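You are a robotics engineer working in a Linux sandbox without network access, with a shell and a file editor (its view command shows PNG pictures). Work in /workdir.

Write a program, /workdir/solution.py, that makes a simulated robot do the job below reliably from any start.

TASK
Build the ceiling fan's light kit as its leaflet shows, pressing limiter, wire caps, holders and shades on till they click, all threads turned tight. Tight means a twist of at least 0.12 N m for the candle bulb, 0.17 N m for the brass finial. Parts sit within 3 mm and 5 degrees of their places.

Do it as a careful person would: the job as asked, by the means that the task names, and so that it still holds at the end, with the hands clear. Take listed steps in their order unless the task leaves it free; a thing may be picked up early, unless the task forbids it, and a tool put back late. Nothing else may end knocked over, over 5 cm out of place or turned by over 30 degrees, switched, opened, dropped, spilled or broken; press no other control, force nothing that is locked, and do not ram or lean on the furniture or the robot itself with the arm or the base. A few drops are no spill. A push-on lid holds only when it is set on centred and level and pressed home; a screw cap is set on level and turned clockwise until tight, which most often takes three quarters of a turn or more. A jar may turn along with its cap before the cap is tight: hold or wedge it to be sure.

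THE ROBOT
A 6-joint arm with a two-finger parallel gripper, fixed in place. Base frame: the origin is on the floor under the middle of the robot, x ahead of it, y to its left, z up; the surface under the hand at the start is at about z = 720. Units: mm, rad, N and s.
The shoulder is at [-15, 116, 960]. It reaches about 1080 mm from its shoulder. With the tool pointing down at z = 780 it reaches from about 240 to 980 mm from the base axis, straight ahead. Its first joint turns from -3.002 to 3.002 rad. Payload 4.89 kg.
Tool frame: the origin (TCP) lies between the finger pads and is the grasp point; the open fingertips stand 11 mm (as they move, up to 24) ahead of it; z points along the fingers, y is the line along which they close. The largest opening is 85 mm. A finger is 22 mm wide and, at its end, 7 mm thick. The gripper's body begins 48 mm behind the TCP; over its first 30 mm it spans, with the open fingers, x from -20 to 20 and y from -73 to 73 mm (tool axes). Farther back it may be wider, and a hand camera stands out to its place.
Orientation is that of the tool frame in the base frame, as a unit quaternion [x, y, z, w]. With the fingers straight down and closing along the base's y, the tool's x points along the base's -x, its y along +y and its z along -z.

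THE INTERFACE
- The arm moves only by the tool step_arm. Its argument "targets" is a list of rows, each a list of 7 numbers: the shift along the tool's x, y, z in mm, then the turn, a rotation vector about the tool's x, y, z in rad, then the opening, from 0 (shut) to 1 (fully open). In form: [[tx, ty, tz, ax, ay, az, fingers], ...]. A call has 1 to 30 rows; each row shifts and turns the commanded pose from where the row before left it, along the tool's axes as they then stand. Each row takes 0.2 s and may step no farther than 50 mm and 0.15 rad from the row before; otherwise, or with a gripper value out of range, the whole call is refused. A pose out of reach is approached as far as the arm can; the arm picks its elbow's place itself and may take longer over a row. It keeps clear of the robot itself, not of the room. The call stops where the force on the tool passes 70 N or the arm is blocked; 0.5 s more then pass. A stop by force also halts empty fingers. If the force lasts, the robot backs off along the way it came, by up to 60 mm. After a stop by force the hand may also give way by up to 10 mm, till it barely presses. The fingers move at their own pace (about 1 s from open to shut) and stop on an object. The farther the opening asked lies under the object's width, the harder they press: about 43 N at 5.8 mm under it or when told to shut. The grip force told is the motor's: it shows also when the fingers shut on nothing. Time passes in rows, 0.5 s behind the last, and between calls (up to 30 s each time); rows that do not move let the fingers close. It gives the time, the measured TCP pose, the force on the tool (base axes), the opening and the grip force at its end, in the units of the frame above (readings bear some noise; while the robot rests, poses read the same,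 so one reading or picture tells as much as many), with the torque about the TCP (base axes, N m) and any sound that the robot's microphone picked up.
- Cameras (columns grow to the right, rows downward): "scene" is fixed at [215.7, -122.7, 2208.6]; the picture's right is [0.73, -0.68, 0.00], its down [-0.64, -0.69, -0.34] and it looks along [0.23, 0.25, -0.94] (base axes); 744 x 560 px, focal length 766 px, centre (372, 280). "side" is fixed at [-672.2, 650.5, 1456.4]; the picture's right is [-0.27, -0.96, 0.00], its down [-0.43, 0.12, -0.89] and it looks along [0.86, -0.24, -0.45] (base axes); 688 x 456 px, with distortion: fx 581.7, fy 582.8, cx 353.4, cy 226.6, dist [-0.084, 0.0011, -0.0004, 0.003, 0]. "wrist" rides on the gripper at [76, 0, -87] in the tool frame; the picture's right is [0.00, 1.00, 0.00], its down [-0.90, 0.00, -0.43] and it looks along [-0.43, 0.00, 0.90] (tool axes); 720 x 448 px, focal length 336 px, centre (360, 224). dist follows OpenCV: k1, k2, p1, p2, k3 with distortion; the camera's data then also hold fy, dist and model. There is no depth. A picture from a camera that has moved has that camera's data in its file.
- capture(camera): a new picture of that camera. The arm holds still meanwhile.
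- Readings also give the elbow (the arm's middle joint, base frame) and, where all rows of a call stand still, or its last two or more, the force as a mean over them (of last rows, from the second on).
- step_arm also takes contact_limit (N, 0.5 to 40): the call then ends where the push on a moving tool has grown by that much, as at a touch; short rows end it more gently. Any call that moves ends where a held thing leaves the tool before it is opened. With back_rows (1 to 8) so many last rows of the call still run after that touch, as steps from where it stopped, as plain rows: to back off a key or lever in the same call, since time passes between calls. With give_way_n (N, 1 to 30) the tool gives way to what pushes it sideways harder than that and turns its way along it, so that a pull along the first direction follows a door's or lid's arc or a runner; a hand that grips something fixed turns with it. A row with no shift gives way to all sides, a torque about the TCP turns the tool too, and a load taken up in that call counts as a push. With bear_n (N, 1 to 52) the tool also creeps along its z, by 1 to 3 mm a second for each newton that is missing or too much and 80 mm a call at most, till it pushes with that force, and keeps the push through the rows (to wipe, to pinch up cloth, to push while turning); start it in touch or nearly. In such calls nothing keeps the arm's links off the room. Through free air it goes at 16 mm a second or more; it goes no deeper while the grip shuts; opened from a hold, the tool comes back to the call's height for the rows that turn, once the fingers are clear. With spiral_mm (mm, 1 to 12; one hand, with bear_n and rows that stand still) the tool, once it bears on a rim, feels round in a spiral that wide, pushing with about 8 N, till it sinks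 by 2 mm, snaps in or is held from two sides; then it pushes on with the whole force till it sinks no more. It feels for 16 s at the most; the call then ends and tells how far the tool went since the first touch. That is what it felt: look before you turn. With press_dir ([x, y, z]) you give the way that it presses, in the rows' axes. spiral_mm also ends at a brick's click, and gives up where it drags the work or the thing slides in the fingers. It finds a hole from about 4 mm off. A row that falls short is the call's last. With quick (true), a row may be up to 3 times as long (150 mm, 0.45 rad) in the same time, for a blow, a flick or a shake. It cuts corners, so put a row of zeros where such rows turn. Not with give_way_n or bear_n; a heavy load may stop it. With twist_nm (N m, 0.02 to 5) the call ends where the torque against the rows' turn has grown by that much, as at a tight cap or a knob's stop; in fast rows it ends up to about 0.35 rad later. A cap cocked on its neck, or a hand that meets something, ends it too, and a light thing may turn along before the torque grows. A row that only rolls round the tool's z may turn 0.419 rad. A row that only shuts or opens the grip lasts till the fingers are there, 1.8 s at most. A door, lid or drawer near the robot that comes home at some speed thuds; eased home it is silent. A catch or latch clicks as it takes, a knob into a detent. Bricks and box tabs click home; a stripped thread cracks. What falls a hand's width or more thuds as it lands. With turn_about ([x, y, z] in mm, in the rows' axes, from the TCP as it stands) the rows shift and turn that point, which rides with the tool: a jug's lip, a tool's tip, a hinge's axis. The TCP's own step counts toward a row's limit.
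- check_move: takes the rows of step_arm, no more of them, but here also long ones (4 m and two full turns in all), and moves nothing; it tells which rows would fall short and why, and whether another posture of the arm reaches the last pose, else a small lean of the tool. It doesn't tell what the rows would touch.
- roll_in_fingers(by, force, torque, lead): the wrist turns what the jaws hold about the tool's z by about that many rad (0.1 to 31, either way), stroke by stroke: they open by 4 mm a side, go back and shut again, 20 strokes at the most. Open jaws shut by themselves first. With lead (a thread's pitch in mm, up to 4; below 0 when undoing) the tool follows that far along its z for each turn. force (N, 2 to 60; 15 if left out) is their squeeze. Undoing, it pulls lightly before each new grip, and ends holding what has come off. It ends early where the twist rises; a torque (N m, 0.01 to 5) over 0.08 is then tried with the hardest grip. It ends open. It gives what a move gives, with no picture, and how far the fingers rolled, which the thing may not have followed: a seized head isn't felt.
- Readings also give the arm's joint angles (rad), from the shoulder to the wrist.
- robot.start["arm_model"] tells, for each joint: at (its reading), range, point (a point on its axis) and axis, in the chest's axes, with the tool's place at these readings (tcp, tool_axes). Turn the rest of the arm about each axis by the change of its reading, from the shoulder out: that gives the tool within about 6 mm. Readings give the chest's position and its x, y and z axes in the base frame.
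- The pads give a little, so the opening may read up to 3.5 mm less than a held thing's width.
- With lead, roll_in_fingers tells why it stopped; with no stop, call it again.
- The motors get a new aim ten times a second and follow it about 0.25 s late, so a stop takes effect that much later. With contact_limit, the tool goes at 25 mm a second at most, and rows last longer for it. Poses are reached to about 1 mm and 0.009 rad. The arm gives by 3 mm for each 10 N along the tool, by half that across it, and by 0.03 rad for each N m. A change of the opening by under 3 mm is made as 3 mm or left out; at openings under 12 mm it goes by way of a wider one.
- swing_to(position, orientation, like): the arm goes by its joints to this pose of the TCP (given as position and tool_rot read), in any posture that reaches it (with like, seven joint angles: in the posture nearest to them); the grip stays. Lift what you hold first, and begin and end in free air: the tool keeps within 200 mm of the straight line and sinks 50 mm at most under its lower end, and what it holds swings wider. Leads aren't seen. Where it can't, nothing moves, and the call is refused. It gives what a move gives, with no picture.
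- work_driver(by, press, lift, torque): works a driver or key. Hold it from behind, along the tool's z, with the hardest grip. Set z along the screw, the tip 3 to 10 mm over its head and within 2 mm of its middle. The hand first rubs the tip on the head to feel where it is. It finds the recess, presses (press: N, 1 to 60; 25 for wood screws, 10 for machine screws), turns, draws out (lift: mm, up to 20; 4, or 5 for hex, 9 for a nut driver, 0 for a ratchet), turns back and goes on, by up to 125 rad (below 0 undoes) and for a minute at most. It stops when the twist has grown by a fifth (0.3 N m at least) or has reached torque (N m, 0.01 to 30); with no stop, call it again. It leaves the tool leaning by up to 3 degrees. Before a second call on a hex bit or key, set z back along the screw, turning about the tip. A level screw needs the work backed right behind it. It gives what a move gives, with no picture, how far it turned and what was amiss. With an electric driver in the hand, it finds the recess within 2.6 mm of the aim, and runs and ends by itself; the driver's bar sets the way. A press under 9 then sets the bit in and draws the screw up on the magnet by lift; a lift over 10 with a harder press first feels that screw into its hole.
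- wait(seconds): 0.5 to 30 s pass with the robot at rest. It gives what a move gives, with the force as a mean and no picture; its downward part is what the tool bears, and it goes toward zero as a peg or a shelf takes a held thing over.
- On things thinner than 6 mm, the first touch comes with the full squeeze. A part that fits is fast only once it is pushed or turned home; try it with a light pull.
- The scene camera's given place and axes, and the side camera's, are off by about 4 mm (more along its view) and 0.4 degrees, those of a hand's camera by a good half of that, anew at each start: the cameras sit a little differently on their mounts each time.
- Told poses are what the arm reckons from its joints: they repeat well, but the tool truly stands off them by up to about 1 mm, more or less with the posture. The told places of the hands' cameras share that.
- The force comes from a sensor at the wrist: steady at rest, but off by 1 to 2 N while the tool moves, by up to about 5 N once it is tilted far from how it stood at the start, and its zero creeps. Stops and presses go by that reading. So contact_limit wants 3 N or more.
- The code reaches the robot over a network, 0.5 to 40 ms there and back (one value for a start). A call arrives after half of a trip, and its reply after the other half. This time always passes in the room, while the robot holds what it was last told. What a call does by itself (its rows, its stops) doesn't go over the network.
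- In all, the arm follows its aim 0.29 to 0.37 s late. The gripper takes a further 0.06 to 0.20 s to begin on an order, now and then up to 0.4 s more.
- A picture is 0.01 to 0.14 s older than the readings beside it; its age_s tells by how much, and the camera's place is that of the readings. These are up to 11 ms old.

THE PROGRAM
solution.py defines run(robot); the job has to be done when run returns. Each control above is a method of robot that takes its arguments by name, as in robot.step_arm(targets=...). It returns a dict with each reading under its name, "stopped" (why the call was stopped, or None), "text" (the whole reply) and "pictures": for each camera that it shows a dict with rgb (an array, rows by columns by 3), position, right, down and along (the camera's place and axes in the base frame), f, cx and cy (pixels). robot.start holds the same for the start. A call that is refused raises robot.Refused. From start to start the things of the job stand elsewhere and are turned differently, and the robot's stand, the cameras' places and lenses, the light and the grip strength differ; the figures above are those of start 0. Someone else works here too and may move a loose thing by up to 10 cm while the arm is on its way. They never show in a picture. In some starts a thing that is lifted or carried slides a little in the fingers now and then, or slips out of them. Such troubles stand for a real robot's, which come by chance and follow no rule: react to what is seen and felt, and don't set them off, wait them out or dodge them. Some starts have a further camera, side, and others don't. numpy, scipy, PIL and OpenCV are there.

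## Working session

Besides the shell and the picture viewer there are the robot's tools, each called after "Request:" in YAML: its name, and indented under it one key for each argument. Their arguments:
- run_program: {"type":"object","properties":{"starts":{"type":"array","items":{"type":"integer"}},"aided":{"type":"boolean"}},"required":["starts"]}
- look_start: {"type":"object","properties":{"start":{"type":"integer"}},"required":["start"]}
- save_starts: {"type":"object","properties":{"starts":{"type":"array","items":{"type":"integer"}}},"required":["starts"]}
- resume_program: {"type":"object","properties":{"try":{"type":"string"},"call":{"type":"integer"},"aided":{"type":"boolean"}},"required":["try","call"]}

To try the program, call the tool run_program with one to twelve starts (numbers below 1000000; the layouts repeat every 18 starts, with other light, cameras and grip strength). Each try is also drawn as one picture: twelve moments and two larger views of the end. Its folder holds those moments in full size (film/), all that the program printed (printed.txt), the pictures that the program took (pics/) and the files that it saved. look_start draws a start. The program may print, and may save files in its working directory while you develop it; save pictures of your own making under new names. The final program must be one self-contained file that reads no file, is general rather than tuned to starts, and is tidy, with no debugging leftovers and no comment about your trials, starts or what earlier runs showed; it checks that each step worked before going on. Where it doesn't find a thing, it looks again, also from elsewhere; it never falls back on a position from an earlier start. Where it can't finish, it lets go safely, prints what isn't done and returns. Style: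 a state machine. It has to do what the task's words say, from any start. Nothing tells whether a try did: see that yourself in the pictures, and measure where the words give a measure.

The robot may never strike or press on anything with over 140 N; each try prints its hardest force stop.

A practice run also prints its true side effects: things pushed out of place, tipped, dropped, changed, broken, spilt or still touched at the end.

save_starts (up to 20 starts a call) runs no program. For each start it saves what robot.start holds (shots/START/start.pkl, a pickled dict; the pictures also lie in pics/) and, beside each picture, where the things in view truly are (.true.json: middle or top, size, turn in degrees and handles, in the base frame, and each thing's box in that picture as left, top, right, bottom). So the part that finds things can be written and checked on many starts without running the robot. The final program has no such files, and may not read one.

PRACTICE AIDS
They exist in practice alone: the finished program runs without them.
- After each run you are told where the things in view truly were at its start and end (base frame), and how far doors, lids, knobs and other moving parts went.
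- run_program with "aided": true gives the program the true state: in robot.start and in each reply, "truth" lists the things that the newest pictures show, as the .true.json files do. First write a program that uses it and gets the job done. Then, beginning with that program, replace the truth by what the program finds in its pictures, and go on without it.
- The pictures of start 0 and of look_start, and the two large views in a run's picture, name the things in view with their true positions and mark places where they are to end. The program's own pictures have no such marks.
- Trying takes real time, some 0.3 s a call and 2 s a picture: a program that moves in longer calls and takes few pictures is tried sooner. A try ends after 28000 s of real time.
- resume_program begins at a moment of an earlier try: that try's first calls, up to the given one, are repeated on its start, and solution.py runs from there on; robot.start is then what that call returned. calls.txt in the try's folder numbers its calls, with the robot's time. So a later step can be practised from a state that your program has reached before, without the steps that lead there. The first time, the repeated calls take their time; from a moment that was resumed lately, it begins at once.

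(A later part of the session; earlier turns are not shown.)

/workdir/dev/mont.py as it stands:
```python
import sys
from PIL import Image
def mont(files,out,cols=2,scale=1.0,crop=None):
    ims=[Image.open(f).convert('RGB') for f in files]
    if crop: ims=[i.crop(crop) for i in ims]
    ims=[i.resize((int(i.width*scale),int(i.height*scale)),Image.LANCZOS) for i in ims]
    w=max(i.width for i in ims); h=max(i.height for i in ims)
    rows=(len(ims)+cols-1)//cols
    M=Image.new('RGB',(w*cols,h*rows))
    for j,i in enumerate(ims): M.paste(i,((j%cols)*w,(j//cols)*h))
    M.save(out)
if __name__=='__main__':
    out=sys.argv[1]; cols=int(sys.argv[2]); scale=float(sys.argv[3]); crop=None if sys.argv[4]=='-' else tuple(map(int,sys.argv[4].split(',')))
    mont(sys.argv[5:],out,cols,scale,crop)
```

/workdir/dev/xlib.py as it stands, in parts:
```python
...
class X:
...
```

```bash
cd /workdir
python - <<'EOF'
import pickle,json,glob,numpy as np
from scipy.spatial.transform import Rotation as Rot
for s in range(18):
    d=pickle.load(open(f'shots/{s}/start.pkl','rb')); w=d['pictures']['wrist']; R=Rot.from_quat(d['tool_rot']).as_matrix()
    print(s,np.round(d['position']),'cam',(R.T@(np.array(w['position'])-d['position'])).round(1),(R.T@np.array(w['along'])).round(3),w['rgb'].shape,round(w['f'],1),w['cx'],w['cy'],[k for k in w if k not in('rgb','position','right','down','along','f','cx','cy')],list(d['pictures']), 'dist' in d['pictures']['scene'])
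EOF
python dev/mont.py v/m.png 6 0.42 - $(for s in $(seq 0 17); do ls shots/$s/pics/*scene.png; done)
```

```text
0 [ 379.  367. 1072.] cam [ 75.6  -0.6 -86.9] [-0.431 -0.001  0.902] (448, 720, 3) 336.3 360.0 224.0 ['age_s'] ['scene', 'wrist', 'side'] False
1 [ 533.   42. 1075.] cam [ 75.5  -0.7 -87. ] [-0.43  -0.001  0.903] (448, 720, 3) 336.3 360.0 224.0 ['age_s'] ['scene', 'wrist', 'side'] False
2 [ 542.  246. 1062.] cam [ 75.2  -0.7 -86.7] [-0.428 -0.     0.904] (448, 720, 3) 336.3 360.0 224.0 ['age_s'] ['scene', 'wrist', 'side'] False
3 [ 490.  402. 1039.] cam [ 75.5  -0.9 -86.7] [-0.43  -0.     0.903] (448, 720, 3) 336.3 360.0 224.0 ['age_s'] ['scene', 'wrist', 'side'] False
4 [500. -25. 994.] cam [ 75.3  -1.1 -86.9] [-0.43  -0.     0.903] (448, 720, 3) 336.3 360.0 224.0 ['age_s'] ['scene', 'wrist', 'side'] False
5 [ 451. -112. 1057.] cam [ 75.4  -0.7 -86.7] [-0.43   0.     0.903] (448, 720, 3) 336.3 360.0 224.0 ['age_s'] ['scene', 'wrist', 'side'] False
6 [ 606.  156. 1029.] cam [ 75.3  -0.8 -87.2] [-0.429  0.001  0.903] (448, 720, 3) 336.3 360.0 224.0 ['age_s'] ['scene', 'wrist', 'side'] False
7 [440. 408. 994.] cam [ 75.3  -0.7 -86.7] [-0.43  -0.002  0.903] (448, 720, 3) 336.3 360.0 224.0 ['age_s'] ['scene', 'wrist', 'side'] False
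8 [326. 506. 998.] cam [ 75.6  -0.6 -86.8] [-0.429 -0.     0.903] (448, 720, 3) 336.3 360.0 224.0 ['age_s'] ['scene', 'wrist', 'side'] False
9 [ 633.   81. 1088.] cam [ 75.2  -0.9 -87. ] [-0.431 -0.001  0.902] (448, 720, 3) 336.3 360.0 224.0 ['age_s'] ['scene', 'wrist', 'side'] False
10 [ 409. -338. 1080.] cam [ 75.2  -0.7 -86.9] [-0.431  0.001  0.902] (448, 720, 3) 336.3 360.0 224.0 ['age_s'] ['scene', 'wrist', 'side'] False
11 [ 424.  -98. 1075.] cam [ 75.2  -0.9 -86.8] [-0.43   0.     0.903] (448, 720, 3) 336.3 360.0 224.0 ['age_s'] ['scene', 'wrist', 'side'] False
12 [ 407.  175. 1083.] cam [ 75.4  -0.9 -86.7] [-0.431 -0.001  0.902] (448, 720, 3) 336.3 360.0 224.0 ['age_s'] ['scene', 'wrist', 'side'] False
13 [ 468. -345. 1005.] cam [ 75.7  -1.  -86.9] [-0.429 -0.001  0.904] (448, 720, 3) 336.3 360.0 224.0 ['age_s'] ['scene', 'wrist', 'side'] False
14 [ 619.  174. 1055.] cam [ 75.4  -1.  -86.8] [-0.43   0.001  0.903] (448, 720, 3) 336.3 360.0 224.0 ['age_s'] ['scene', 'wrist', 'side'] False
15 [ 518.  279. 1035.] cam [ 75.5  -0.7 -86.4] [-0.431 -0.002  0.902] (448, 720, 3) 336.3 360.0 224.0 ['age_s'] ['scene', 'wrist', 'side'] False
16 [ 340.  429. 1023.] cam [ 75.6  -0.8 -86.8] [-0.43   0.     0.903] (448, 720, 3) 336.3 360.0 224.0 ['age_s'] ['scene', 'wrist', 'side'] False
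17 [ 472. -232. 1037.] cam [ 75.2  -0.8 -86.7] [-0.428  0.002  0.904] (448, 720, 3) 336.3 360.0 224.0 ['age_s'] ['scene', 'wrist', 'side'] False
```

View /workdir/v/m.png

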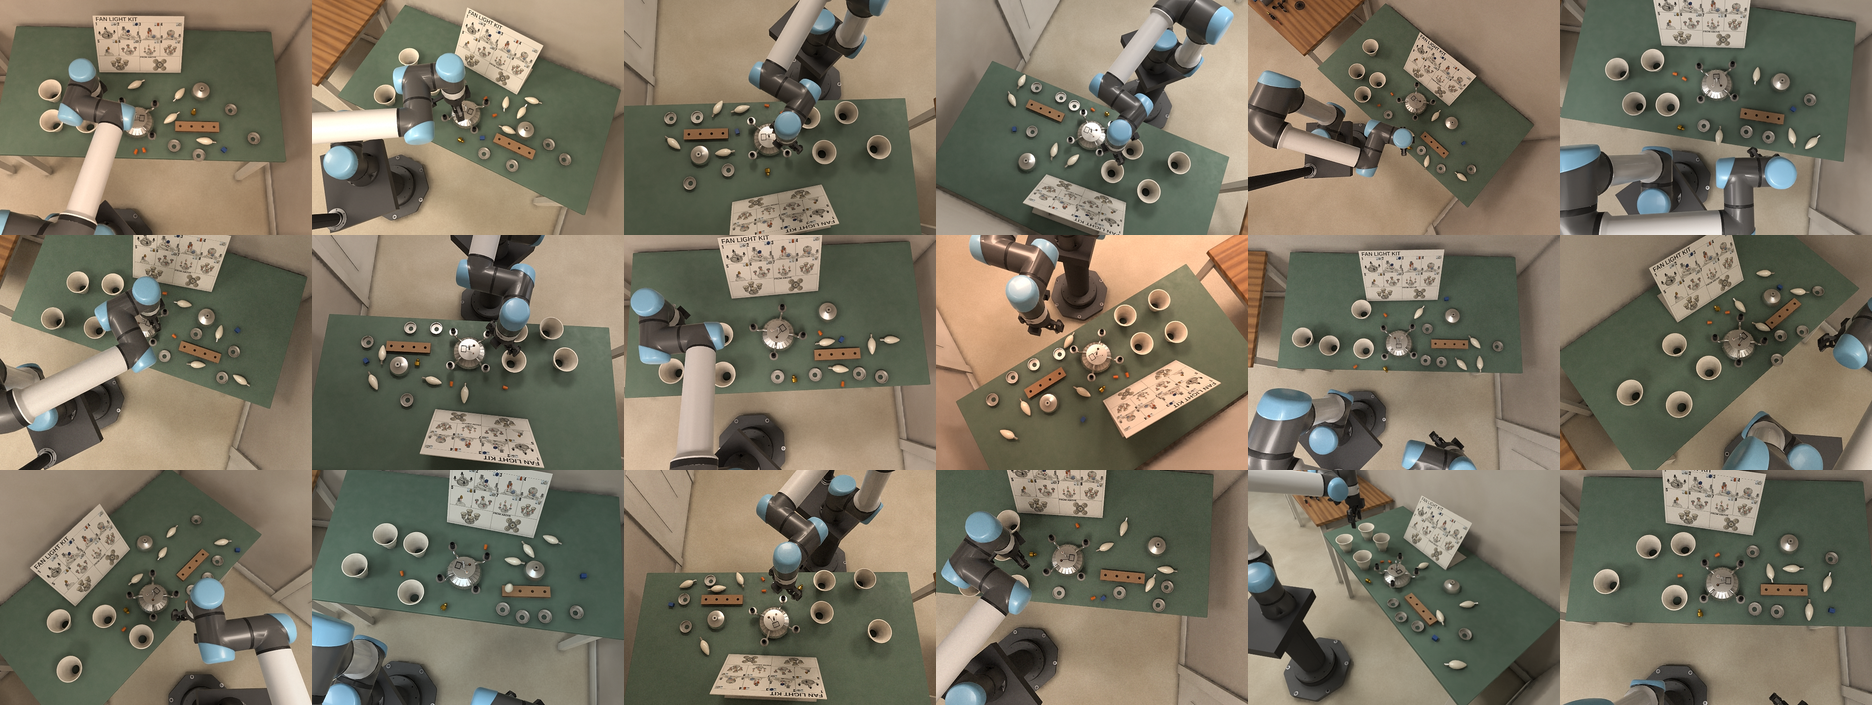

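```bash
cd /workdir; cat > dev/plotlay.py <<'EOF'
import pickle,json,glob,numpy as np,cv2
img=np.full((1100,1000,3),255,np.uint8)
P=lambda x,y:(int(300+x/2),int(650-y/2))
col={'glass shade':(200,0,200),'candle bulb':(0,160,160),'shade holder':(90,90,90),'hub cover':(255,0,0),'wire cap':(0,100,255),'fan light fitter':(0,0,0)}
for r in (400,600,800,985,1100): cv2.circle(img,P(0,0),r//2,(220,220,220))
for s in range(18):
    d=pickle.load(open(f'shots/{s}/start.pkl','rb')); p=d['pictures']['scene']; T={}
    for f in glob.glob(f'shots/{s}/pics/*.true.json'):
        j=json.load(open(f)); j=j if isinstance(j,list) else j.get('things',j)
        for t in j: T[(t['name'],tuple(t['centre']))]=t
    for t in T.values(): cv2.circle(img,P(*t['centre'][:2]),4,col.get(t['name'],(0,255,0)),-1)
    hsv=cv2.cvtColor(p['rgb'],cv2.COLOR_RGB2HSV); m=((hsv[...,0]>32)&(hsv[...,0]<95)&(hsv[...,1]>35)).astype(np.uint8); m=cv2.morphologyEx(m,cv2.MORPH_OPEN,np.ones((5,5)))
    n,l,st,_=cv2.connectedComponentsWithStats(m); v,u=np.nonzero(np.isin(l,[i for i in range(1,n) if st[i,4]>3000]))
    D=np.array(p['along'])+np.outer((u-p['cx'])/p['f'],p['right'])+np.outer((v-p['cy'])/p['f'],p['down']); X=p['position']+D*((720-p['position'][2])/D[:,2:])
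    rc=cv2.minAreaRect(X[:,:2].astype(np.float32)); print(s,np.round(rc[0]),np.round(rc[1]),round(rc[2],1),len(T))
    cv2.polylines(img,[np.array([P(*q) for q in cv2.boxPoints(rc)])],True,(0,180,0))
    cv2.drawMarker(img,P(*d['position'][:2]),(0,0,255),cv2.MARKER_CROSS,8)
cv2.imwrite('v/m.png',img)
EOF
python dev/plotlay.py
```

```text
0 [632. 443.] [ 719. 1398.] 45.6 16
1 [707. 216.] [ 714. 1392.] 45.0 16
2 [660. 237.] [ 640. 1399.] 44.5 16
3 [716. 295.] [ 717. 1208.] 45.1 16
4 [647. 295.] [ 714. 1393.] 45.1 16
5 [584. 364.] [ 720. 1396.] 44.7 16
6 [732. 298.] [ 725. 1401.] 45.3 16
7 [652. 433.] [ 717. 1394.] 45.3 16
8 [646. 361.] [ 715. 1393.] 45.2 16
9 [0. 0.] [0. 0.] 0.0 16
10 [759. 279.] [ 721. 1405.] 44.9 16
11 [689. 334.] [ 722. 1401.] 45.1 16
12 [718. 428.] [ 714. 1389.] 45.3 16
13 [786. 302.] [ 723. 1397.] 44.8 16
14 [724. 230.] [ 647. 1395.] 45.0 16
15 [758. 333.] [ 722. 1402.] 45.2 16
16 [686. 483.] [ 731. 1413.] 44.7 16
17 [789. 375.] [ 722. 1400.] 44.8 16
```

View /workdir/v/m.png

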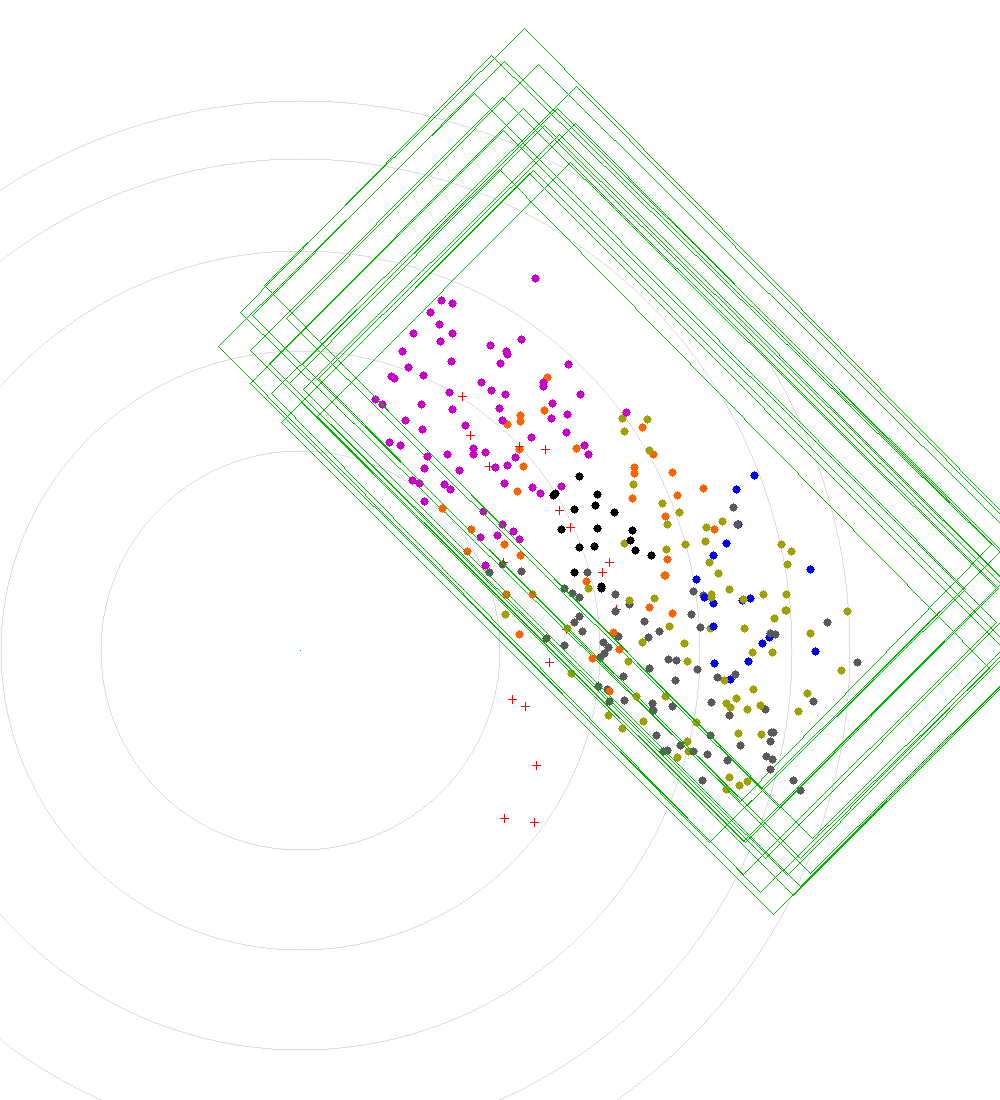

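```bash
mkdir -p /workdir/src; cd /workdir; cat > src/10_frames.py <<'EOF'
"""Builds the light kit of a ceiling fan in the order of its leaflet.

All things are found and measured with the wrist camera, by fitting shape models to the edges in its
pictures. Lengths are in mm, angles in rad, and poses are 4 x 4 matrices in the base frame.
"""
import itertools
from dataclasses import dataclass, field

import cv2
import numpy as np
from scipy import ndimage
from scipy.spatial.transform import Rotation


class Setback(Exception):
    """A step did not work; the state machine decides how to go on."""


# ---------------------------------------------------------------------------------------------- frames

EX, EY, UP = np.eye(3)
DEG = np.pi / 180


def norm(v):
    return np.linalg.norm(v, axis=-1)


def unit(v):
    v = np.asarray(v, float)
    return v / np.maximum(norm(v), 1e-9)[..., None]


def heading(angle):
    return np.array([np.cos(angle), np.sin(angle), 0.0])


def bearing(v):
    return np.arctan2(v[1], v[0])


def spin(vector):
    return Rotation.from_rotvec(vector).as_matrix()


def axes(z, x):
    """The rotation with this z axis whose x axis lies nearest to x."""
    z = unit(z)
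    x = unit(x - z * (x @ z))
    return np.column_stack([x, np.cross(z, x), z])


def frame(origin=(0, 0, 0), rotation=np.eye(3)):
    pose = np.eye(4)
    pose[:3, :3], pose[:3, 3] = rotation, origin
    return pose


def inverse(pose):
    return frame(-pose[:3, :3].T @ pose[:3, 3], pose[:3, :3].T)


def apply(pose, points):
    return points @ pose[:3, :3].T + pose[:3, 3]


def shifted(pose, by):
    return frame(pose[:3, 3] + by, pose[:3, :3])


def nudged(pose, change):
    """The pose after a shift and a turn about its own origin, both along the outer axes."""
    return frame(pose[:3, 3] + change[:3], spin(change[3:]) @ pose[:3, :3])


def difference(pose, other):
    """The change that nudges the one pose into the other."""
    turn = Rotation.from_matrix(other[:3, :3] @ pose[:3, :3].T).as_rotvec()
    return np.concatenate([other[:3, 3] - pose[:3, 3], turn])


def between(pose, other, step, turn_step=0.14):
    """Evenly spaced poses after the one, up to the other."""
    change = difference(pose, other)
    count = int(max(norm(change[:3]) / step, norm(change[3:]) / turn_step)) + 1
    return [nudged(pose, change * k / count) for k in range(1, count + 1)]


def angle_between(a, b):
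    return np.arccos(np.clip(unit(a) @ unit(b), -1, 1))


# ------------------------------------------------------------------------------------------ kinematics

SHOULDER = np.array([60.0, 0.0, 960.0])
UPPER_ARM, FOREARM, SIDE_STEP, WRIST, HAND = 425.0, 392.0, 134.0, 100.0, 242.1
JOINT_LOW = np.array([-2.9, -1.6, 0.16, -1.08, 0.35, -2.98])
JOINT_HIGH = np.array([2.9, 1.9, 2.8, 4.69, 2.79, 2.98])


def arm_plane(swing):
    """The outward and the sideward direction of the arm at this angle of its first joint."""
    zero = np.zeros_like(swing)
    return np.stack([np.cos(swing), np.sin(swing), zero], -1), np.stack([-np.sin(swing), np.cos(swing), zero], -1)


def pitched(out, angle):
    return np.sin(angle)[..., None] * out + np.cos(angle)[..., None] * UP


def tool_rotation(joints):
    swing, lift, elbow, pitch, yaw, roll = joints
    out, side = arm_plane(swing)
    link = lift + elbow - pitch + np.pi / 2
    z = pitched(out, link + np.pi / 2) * np.sin(yaw) + side * np.cos(yaw)
    back = -pitched(out, link)
    return axes(z, back * np.cos(roll) + np.cross(z, back) * np.sin(roll))


def solve_arm(tools):
    """Joint angles for a stack of tool poses, whether they can be taken, and balls (centre, radius) round the links."""
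    tools = np.asarray(tools)
    x, z = tools[:, :3, 0], tools[:, :3, 2]
    centre = tools[:, :3, 3] - HAND * z - SHOULDER
    radius = norm(centre[:, :2])
    swing = np.arctan2(centre[:, 1], centre[:, 0]) - np.arcsin(SIDE_STEP / np.maximum(radius, SIDE_STEP))
    out, side = arm_plane(swing)
    link = np.arctan2((z * out).sum(1), z[:, 2]) % (2 * np.pi) - np.pi / 2
    along = pitched(out, link)
    end = centre - WRIST * along
    far, high = (end * out).sum(1), end[:, 2]
    cosine = (far ** 2 + high ** 2 - UPPER_ARM ** 2 - FOREARM ** 2) / (2 * UPPER_ARM * FOREARM)
    elbow = np.arccos(np.clip(cosine, -1, 1))
    lift = np.arctan2(far, high) - np.arctan2(FOREARM * np.sin(elbow), UPPER_ARM + FOREARM * np.cos(elbow))
    roll = np.arctan2((x * np.cross(z, -along)).sum(1), -(x * along).sum(1))
    yaw = np.arccos(np.clip((z * side).sum(1), -1, 1))
    joints = np.stack([swing, lift, elbow, lift + elbow + np.pi / 2 - link, yaw, roll], -1)
    possible = (radius > SIDE_STEP + 70) & ((joints > JOINT_LOW) & (joints < JOINT_HIGH)).all(1)
    knee, first = UPPER_ARM * pitched(out, lift), end - SIDE_STEP * side
    balls = [knee + (first - knee) * share for share in (0.0, 0.2, 0.4, 0.55, 0.7, 0.85)]
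    balls += [knee + 138 * side] + [first + side * k for k in (-20, 25, 75)]
    balls += [end + along * k for k in (-25, 10, 50)] + [centre + z * k for k in (-25, 10, 50, 85)]
    radii = np.array([65, 52, 48, 46, 46, 46, 65] + [48] * 9 + [44], float)
    return joints, possible, np.stack(balls, 1) + SHOULDER, radii


FULL_OPENING = 85.0
PAD_WIDTH = 22.0


def tip_ahead(opening):
    """How far the fingertips stand ahead of the TCP; they swing forward as they close."""
    return np.sqrt(57.3 ** 2 - (opening / 2 - 5.7) ** 2) - 32.9


# ------------------------------------------------------------------------------------------ arm driver

def tool_pose(reading):
    return frame(reading["position"], Rotation.from_quat(reading["tool_rot"]).as_matrix())


class Arm:
    """Moves the tool through absolute poses and keeps track of the pose that the robot aims at."""

    def __init__(self, robot):
        self.robot = robot
        self.reading = robot.start
        self.pose = self.aim = tool_pose(robot.start)
        self.width = min(robot.start["opening"], FULL_OPENING)
        self.clicks = 0

    @property
    def opening(self):
        return self.reading["opening"]

    def take(self, reading, yielded):
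        self.reading, self.pose = reading, tool_pose(reading)
        self.clicks += any(sound in reading["text"].partition("heard")[2] for sound in ("snap", "click"))
        error = difference(self.aim, self.pose)
        error[:3] *= 1.0 if yielded or norm(error[:3]) > 1.6 else 0.25
        error[3:] *= 1.0 if norm(error[3:]) > 0.016 else 0.1
        self.aim = nudged(self.aim, error)

    def follow(self, poses, rest=0, **options):
        """Goes through the poses, one to a row. Returns why it was stopped, or None."""
        poses = list(poses)
        poses += [poses[-1] if poses else self.aim] * rest
        for first in range(0, len(poses), 30):
            rows = []
            for pose in poses[first:first + 30]:
                change = difference(np.eye(4), inverse(self.aim) @ pose)
                rows.append([float(value) for value in change] + [self.width / FULL_OPENING])
                self.aim = pose
            reading = self.robot.step_arm(targets=rows, **options)
            self.take(reading, bool(reading["stopped"]) or "bear_n" in options)
            if reading["stopped"]:
                return reading["stopped"]
        return None

    def go(self, pose, step=40.0, **options):
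        return self.follow(between(self.aim, pose, step), **options)

    def grip(self, width):
        self.width = float(np.clip(width, 0, FULL_OPENING))
        self.follow([self.aim])
EOF
cat > dev/s1.py <<'EOF'
import pickle
def table_rect(p,z=720):
    rgb=cv2.GaussianBlur(p['rgb'].astype(np.float32),(0,0),1.5)+8
    g=np.log(rgb[...,1]/rgb[...,0])+0.5*np.log(rgb[...,1]/rgb[...,2])
    t,m=cv2.threshold(np.clip((g-np.percentile(g,10))*250,0,255).astype(np.uint8),0,1,cv2.THRESH_OTSU)
    m=cv2.morphologyEx(m,cv2.MORPH_OPEN,np.ones((5,5),np.uint8))
    n,l,st,_=cv2.connectedComponentsWithStats(m); big=st[1:,4].max(); v,u=np.nonzero(np.isin(l,[i for i in range(1,n) if st[i,4]>big*0.15]))
    D=np.array(p['along'])+np.outer((u-p['cx'])/p['f'],p['right'])+np.outer((v-p['cy'])/p['f'],p['down']); X=p['position']+D*((z-p['position'][2])/D[:,2:])
    return cv2.boxPoints(cv2.minAreaRect(X[:,:2].astype(np.float32)))
MOUNT=frame((75.4,-0.8,-86.8),axes((-0.43,0,0.9028),EY))
def look_pose(target,dist,tilt,az):
    ray=-(UP*np.cos(tilt)+heading(az)*np.sin(tilt)); R=axes(ray,np.cross(UP,-heading(az))*-1)
    R=R@spin(EX*-12*DEG)
    return frame(target-ray*dist,R)@inverse(MOUNT)
def travel(arm,goal):
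    q0=solve_arm([arm.aim])[0][0]; q1=solve_arm([goal])[0][0]; n=int(max(np.abs(q1-q0).max()/0.09,norm(goal[:3,3]-arm.aim[:3,3])/40))+1
    P=[frame(arm.aim[:3,3]+(goal[:3,3]-arm.aim[:3,3])*k/n,tool_rotation(q0+(q1-q0)*k/n)) for k in range(1,n+1)]; out=[];a=arm.aim
    for p in P: out+=between(a,p,45); a=p
    s=arm.follow(out,rest=1)
    if s: print('stopped',s)
def run(robot):
    arm=Arm(robot); arm.width=85.; C=table_rect(robot.start['pictures']['scene']); c=C.mean(0); e=[C[1]-C[0],C[2]-C[1]]; e.sort(key=lambda v:-norm(v)); a=unit(e[0]); b=unit(e[1]); b*=np.sign(b@c); a=np.array([b[1],-b[0]])
    front=c-b*norm(e[1])/2; pics=[]
    arm.go(shifted(arm.aim,UP*(1070-arm.aim[2,3])))
    def snap(tag):
        r=robot.capture(camera='wrist'); p=dict(r['pictures']['wrist']); p['tool']=arm.pose; p['opening']=arm.opening; p['truth']=r.get('truth'); p['tag']=tag; pics.append(p)
    for d,ss in ((110,(-480,-240,0,240,480)),(370,(480,240,0,-240,-480))):
        for s in ss:
            t=np.r_[front+a*s+b*d,720]
            for tilt in (13,20,27,34,41):
                T=look_pose(t,440,tilt*DEG,bearing(t)+np.pi)
                if solve_arm([T])[1][0]: break
            else: print('skip',t); continue
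            travel(arm,T); snap('survey')
    F=[t for p in pics for t in p['truth'] if 'fitter' in t['name']][0]; t=np.array(F['centre'],float); t[2]=795
    a0=bearing(np.r_[-b,0])
    for az,tilt,dist in ((0,40,260),(-70,15,250),(-130,40,280),(-170,15,270),(130,13,260),(80,42,260),(0,5,240)):
        T=look_pose(t,dist,tilt*DEG,a0+az*DEG); j,ok,_,_=solve_arm([T])
        if not ok[0]: print('skip cal',az,j); continue
        if abs(j[0,5]-solve_arm([arm.aim])[0][0,5])>2: arm.go(shifted(arm.aim,UP*60))
        travel(arm,T); snap('cal')
    pickle.dump(dict(pics=pics,scene=robot.start['pictures']['scene'],rect=C),open('survey.pkl','wb'))
EOF
cat src/10_frames.py dev/s1.py > solution.py; cat > dev/t1.py <<'EOF'
exec(open('solution.py').read())
for s in range(18):
    d=pickle.load(open(f'shots/{s}/start.pkl','rb')); C=table_rect(d['pictures']['scene']); print(s,C.mean(0).round(),norm(C[1]-C[0]).round(),norm(C[2]-C[1]).round(), (solve_arm([tool_pose(d)])[0][0]-np.delete(d['joint angles'],2)).round(3))
T=look_pose(np.array([600,0,720.]),440,13*DEG,np.pi); print(T.round(2)); print(apply(inverse(T@MOUNT),np.array([600,0,720.]))); print(tip_ahead(85),tip_ahead(24),tip_ahead(0))
j=solve_arm([T])[0][0]; print(tool_rotation(j).round(2))
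EOF
python dev/t1.py
```

```text
0 [632. 444.] 1403.0 724.0 [ 0.     0.    -0.     0.001 -0.001  0.   ]
1 [686. 195.] 1393.0 774.0 [-0.001  0.     0.001 -0.    -0.    -0.001]
2 [613. 193.] 1410.0 746.0 [-0.    -0.     0.001  0.002  0.    -0.   ]
3 [649. 360.] 1397.0 722.0 [ 0.001 -0.001 -0.001  0.    -0.001  0.001]
4 [605. 253.] 1398.0 834.0 [ 0.002  0.001 -0.001  0.001  0.002  0.001]
5 [583. 365.] 1400.0 720.0 [ 0.001 -0.     0.     0.    -0.     0.001]
6 [714. 280.] 1409.0 765.0 [-0.    -0.     0.002  0.002 -0.    -0.   ]
7 [650. 430.] 1398.0 717.0 [-0.001 -0.001  0.001  0.    -0.001  0.   ]
8 [647. 361.] 1395.0 717.0 [-0.001 -0.    -0.    -0.001 -0.002 -0.001]
9 [759. 402.] 1404.0 723.0 [-0.     0.     0.002  0.001 -0.    -0.   ]
10 [758. 278.] 1406.0 727.0 [-0.001 -0.    -0.    -0.001 -0.     0.001]
11 [689. 333.] 1404.0 722.0 [ 0.    -0.     0.001  0.001 -0.     0.   ]
12 [688. 398.] 1390.0 802.0 [ 0.001 -0.    -0.001 -0.001 -0.     0.001]
13 [788. 303.] 1398.0 725.0 [ 0. -0.  0.  0. -0.  0.]
14 [723. 230.] 1398.0 649.0 [ 0.001 -0.001  0.001  0.001 -0.     0.001]
15 [748. 291.] 1405.0 739.0 [-0.001  0.001 -0.    -0.002 -0.     0.001]
16 [685. 482.] 1414.0 729.0 [-0.001 -0.001 -0.     0.001 -0.    -0.001]
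17 [790. 375.] 1401.0 724.0 [ 0. -0. -0. -0. -0.  0.]
[[ 9.00000e-01 -0.00000e+00  4.50000e-01  4.72210e+02]
 [-0.00000e+00 -1.00000e+00 -0.00000e+00 -8.00000e-01]
 [ 4.50000e-01  0.00000e+00 -9.00000e-01  1.03742e+03]
 [ 0.00000e+00  0.00000e+00  0.00000e+00  1.00000e+00]]
[ 9.10873695e-17 -9.14811440e+01  4.30384944e+02]
11.020951720107341 24.05261188040457 24.115787287382076
[[ 0.9  -0.    0.45]
 [ 0.   -1.   -0.  ]
 [ 0.45  0.   -0.9 ]]
```

```bash
cd /workdir; python - <<'EOF'
s=open('dev/s1.py').read()
s=s.replace("np.cross(UP,-heading(az))*-1","np.cross(heading(az),UP)")
s=s.replace("    m=cv2.morphologyEx(m,","    b=np.log(rgb[...,1]/rgb[...,2]); m&=(b>np.median(b[m>0])-0.12)\n    m=cv2.morphologyEx(m,")
open('dev/s1.py','w').write(s)
EOF
cat src/10_frames.py dev/s1.py > solution.py; python dev/t1.py | cut -c1-40
```

```text
0 [632. 444.] 1403.0 724.0 [ 0.     0.  
1 [707. 216.] 1394.0 715.0 [-0.001  0.  
2 [657. 236.] 1403.0 640.0 [-0.    -0.  
3 [649. 360.] 1397.0 722.0 [ 0.001 -0.00
4 [646. 294.] 1398.0 719.0 [ 0.002  0.00
5 [583. 365.] 1400.0 720.0 [ 0.001 -0.  
6 [732. 298.] 1404.0 726.0 [-0.    -0.  
7 [650. 430.] 1398.0 717.0 [-0.001 -0.00
8 [647. 360.] 1393.0 717.0 [-0.001 -0.  
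9 [759. 402.] 1404.0 723.0 [-0.     0.  
10 [758. 278.] 1406.0 727.0 [-0.001 -0. 
11 [689. 333.] 1404.0 722.0 [ 0.    -0. 
12 [718. 429.] 1390.0 715.0 [ 0.001 -0. 
13 [788. 303.] 1398.0 725.0 [ 0. -0.  0.
14 [723. 230.] 1398.0 649.0 [ 0.001 -0.0
15 [760. 337.] 1404.0 726.0 [-0.001  0.0
16 [685. 482.] 1414.0 729.0 [-0.001 -0.0
17 [790. 375.] 1401.0 724.0 [ 0. -0. -0.
[[-1.00000e+00  0.00000e+00 -1.00000e-02
 [ 0.00000e+00  1.00000e+00  0.00000e+00
 [ 1.00000e-02  0.00000e+00 -1.00000e+00
 [ 0.00000e+00  0.00000e+00  0.00000e+00
[ 1.30957235e-16 -9.14811440e+01  4.3038
11.020951720107341 24.05261188040457 24.
[[-1.    0.   -0.01]
 [ 0.    1.    0.  ]
 [ 0.01  0.   -1.  ]]
```

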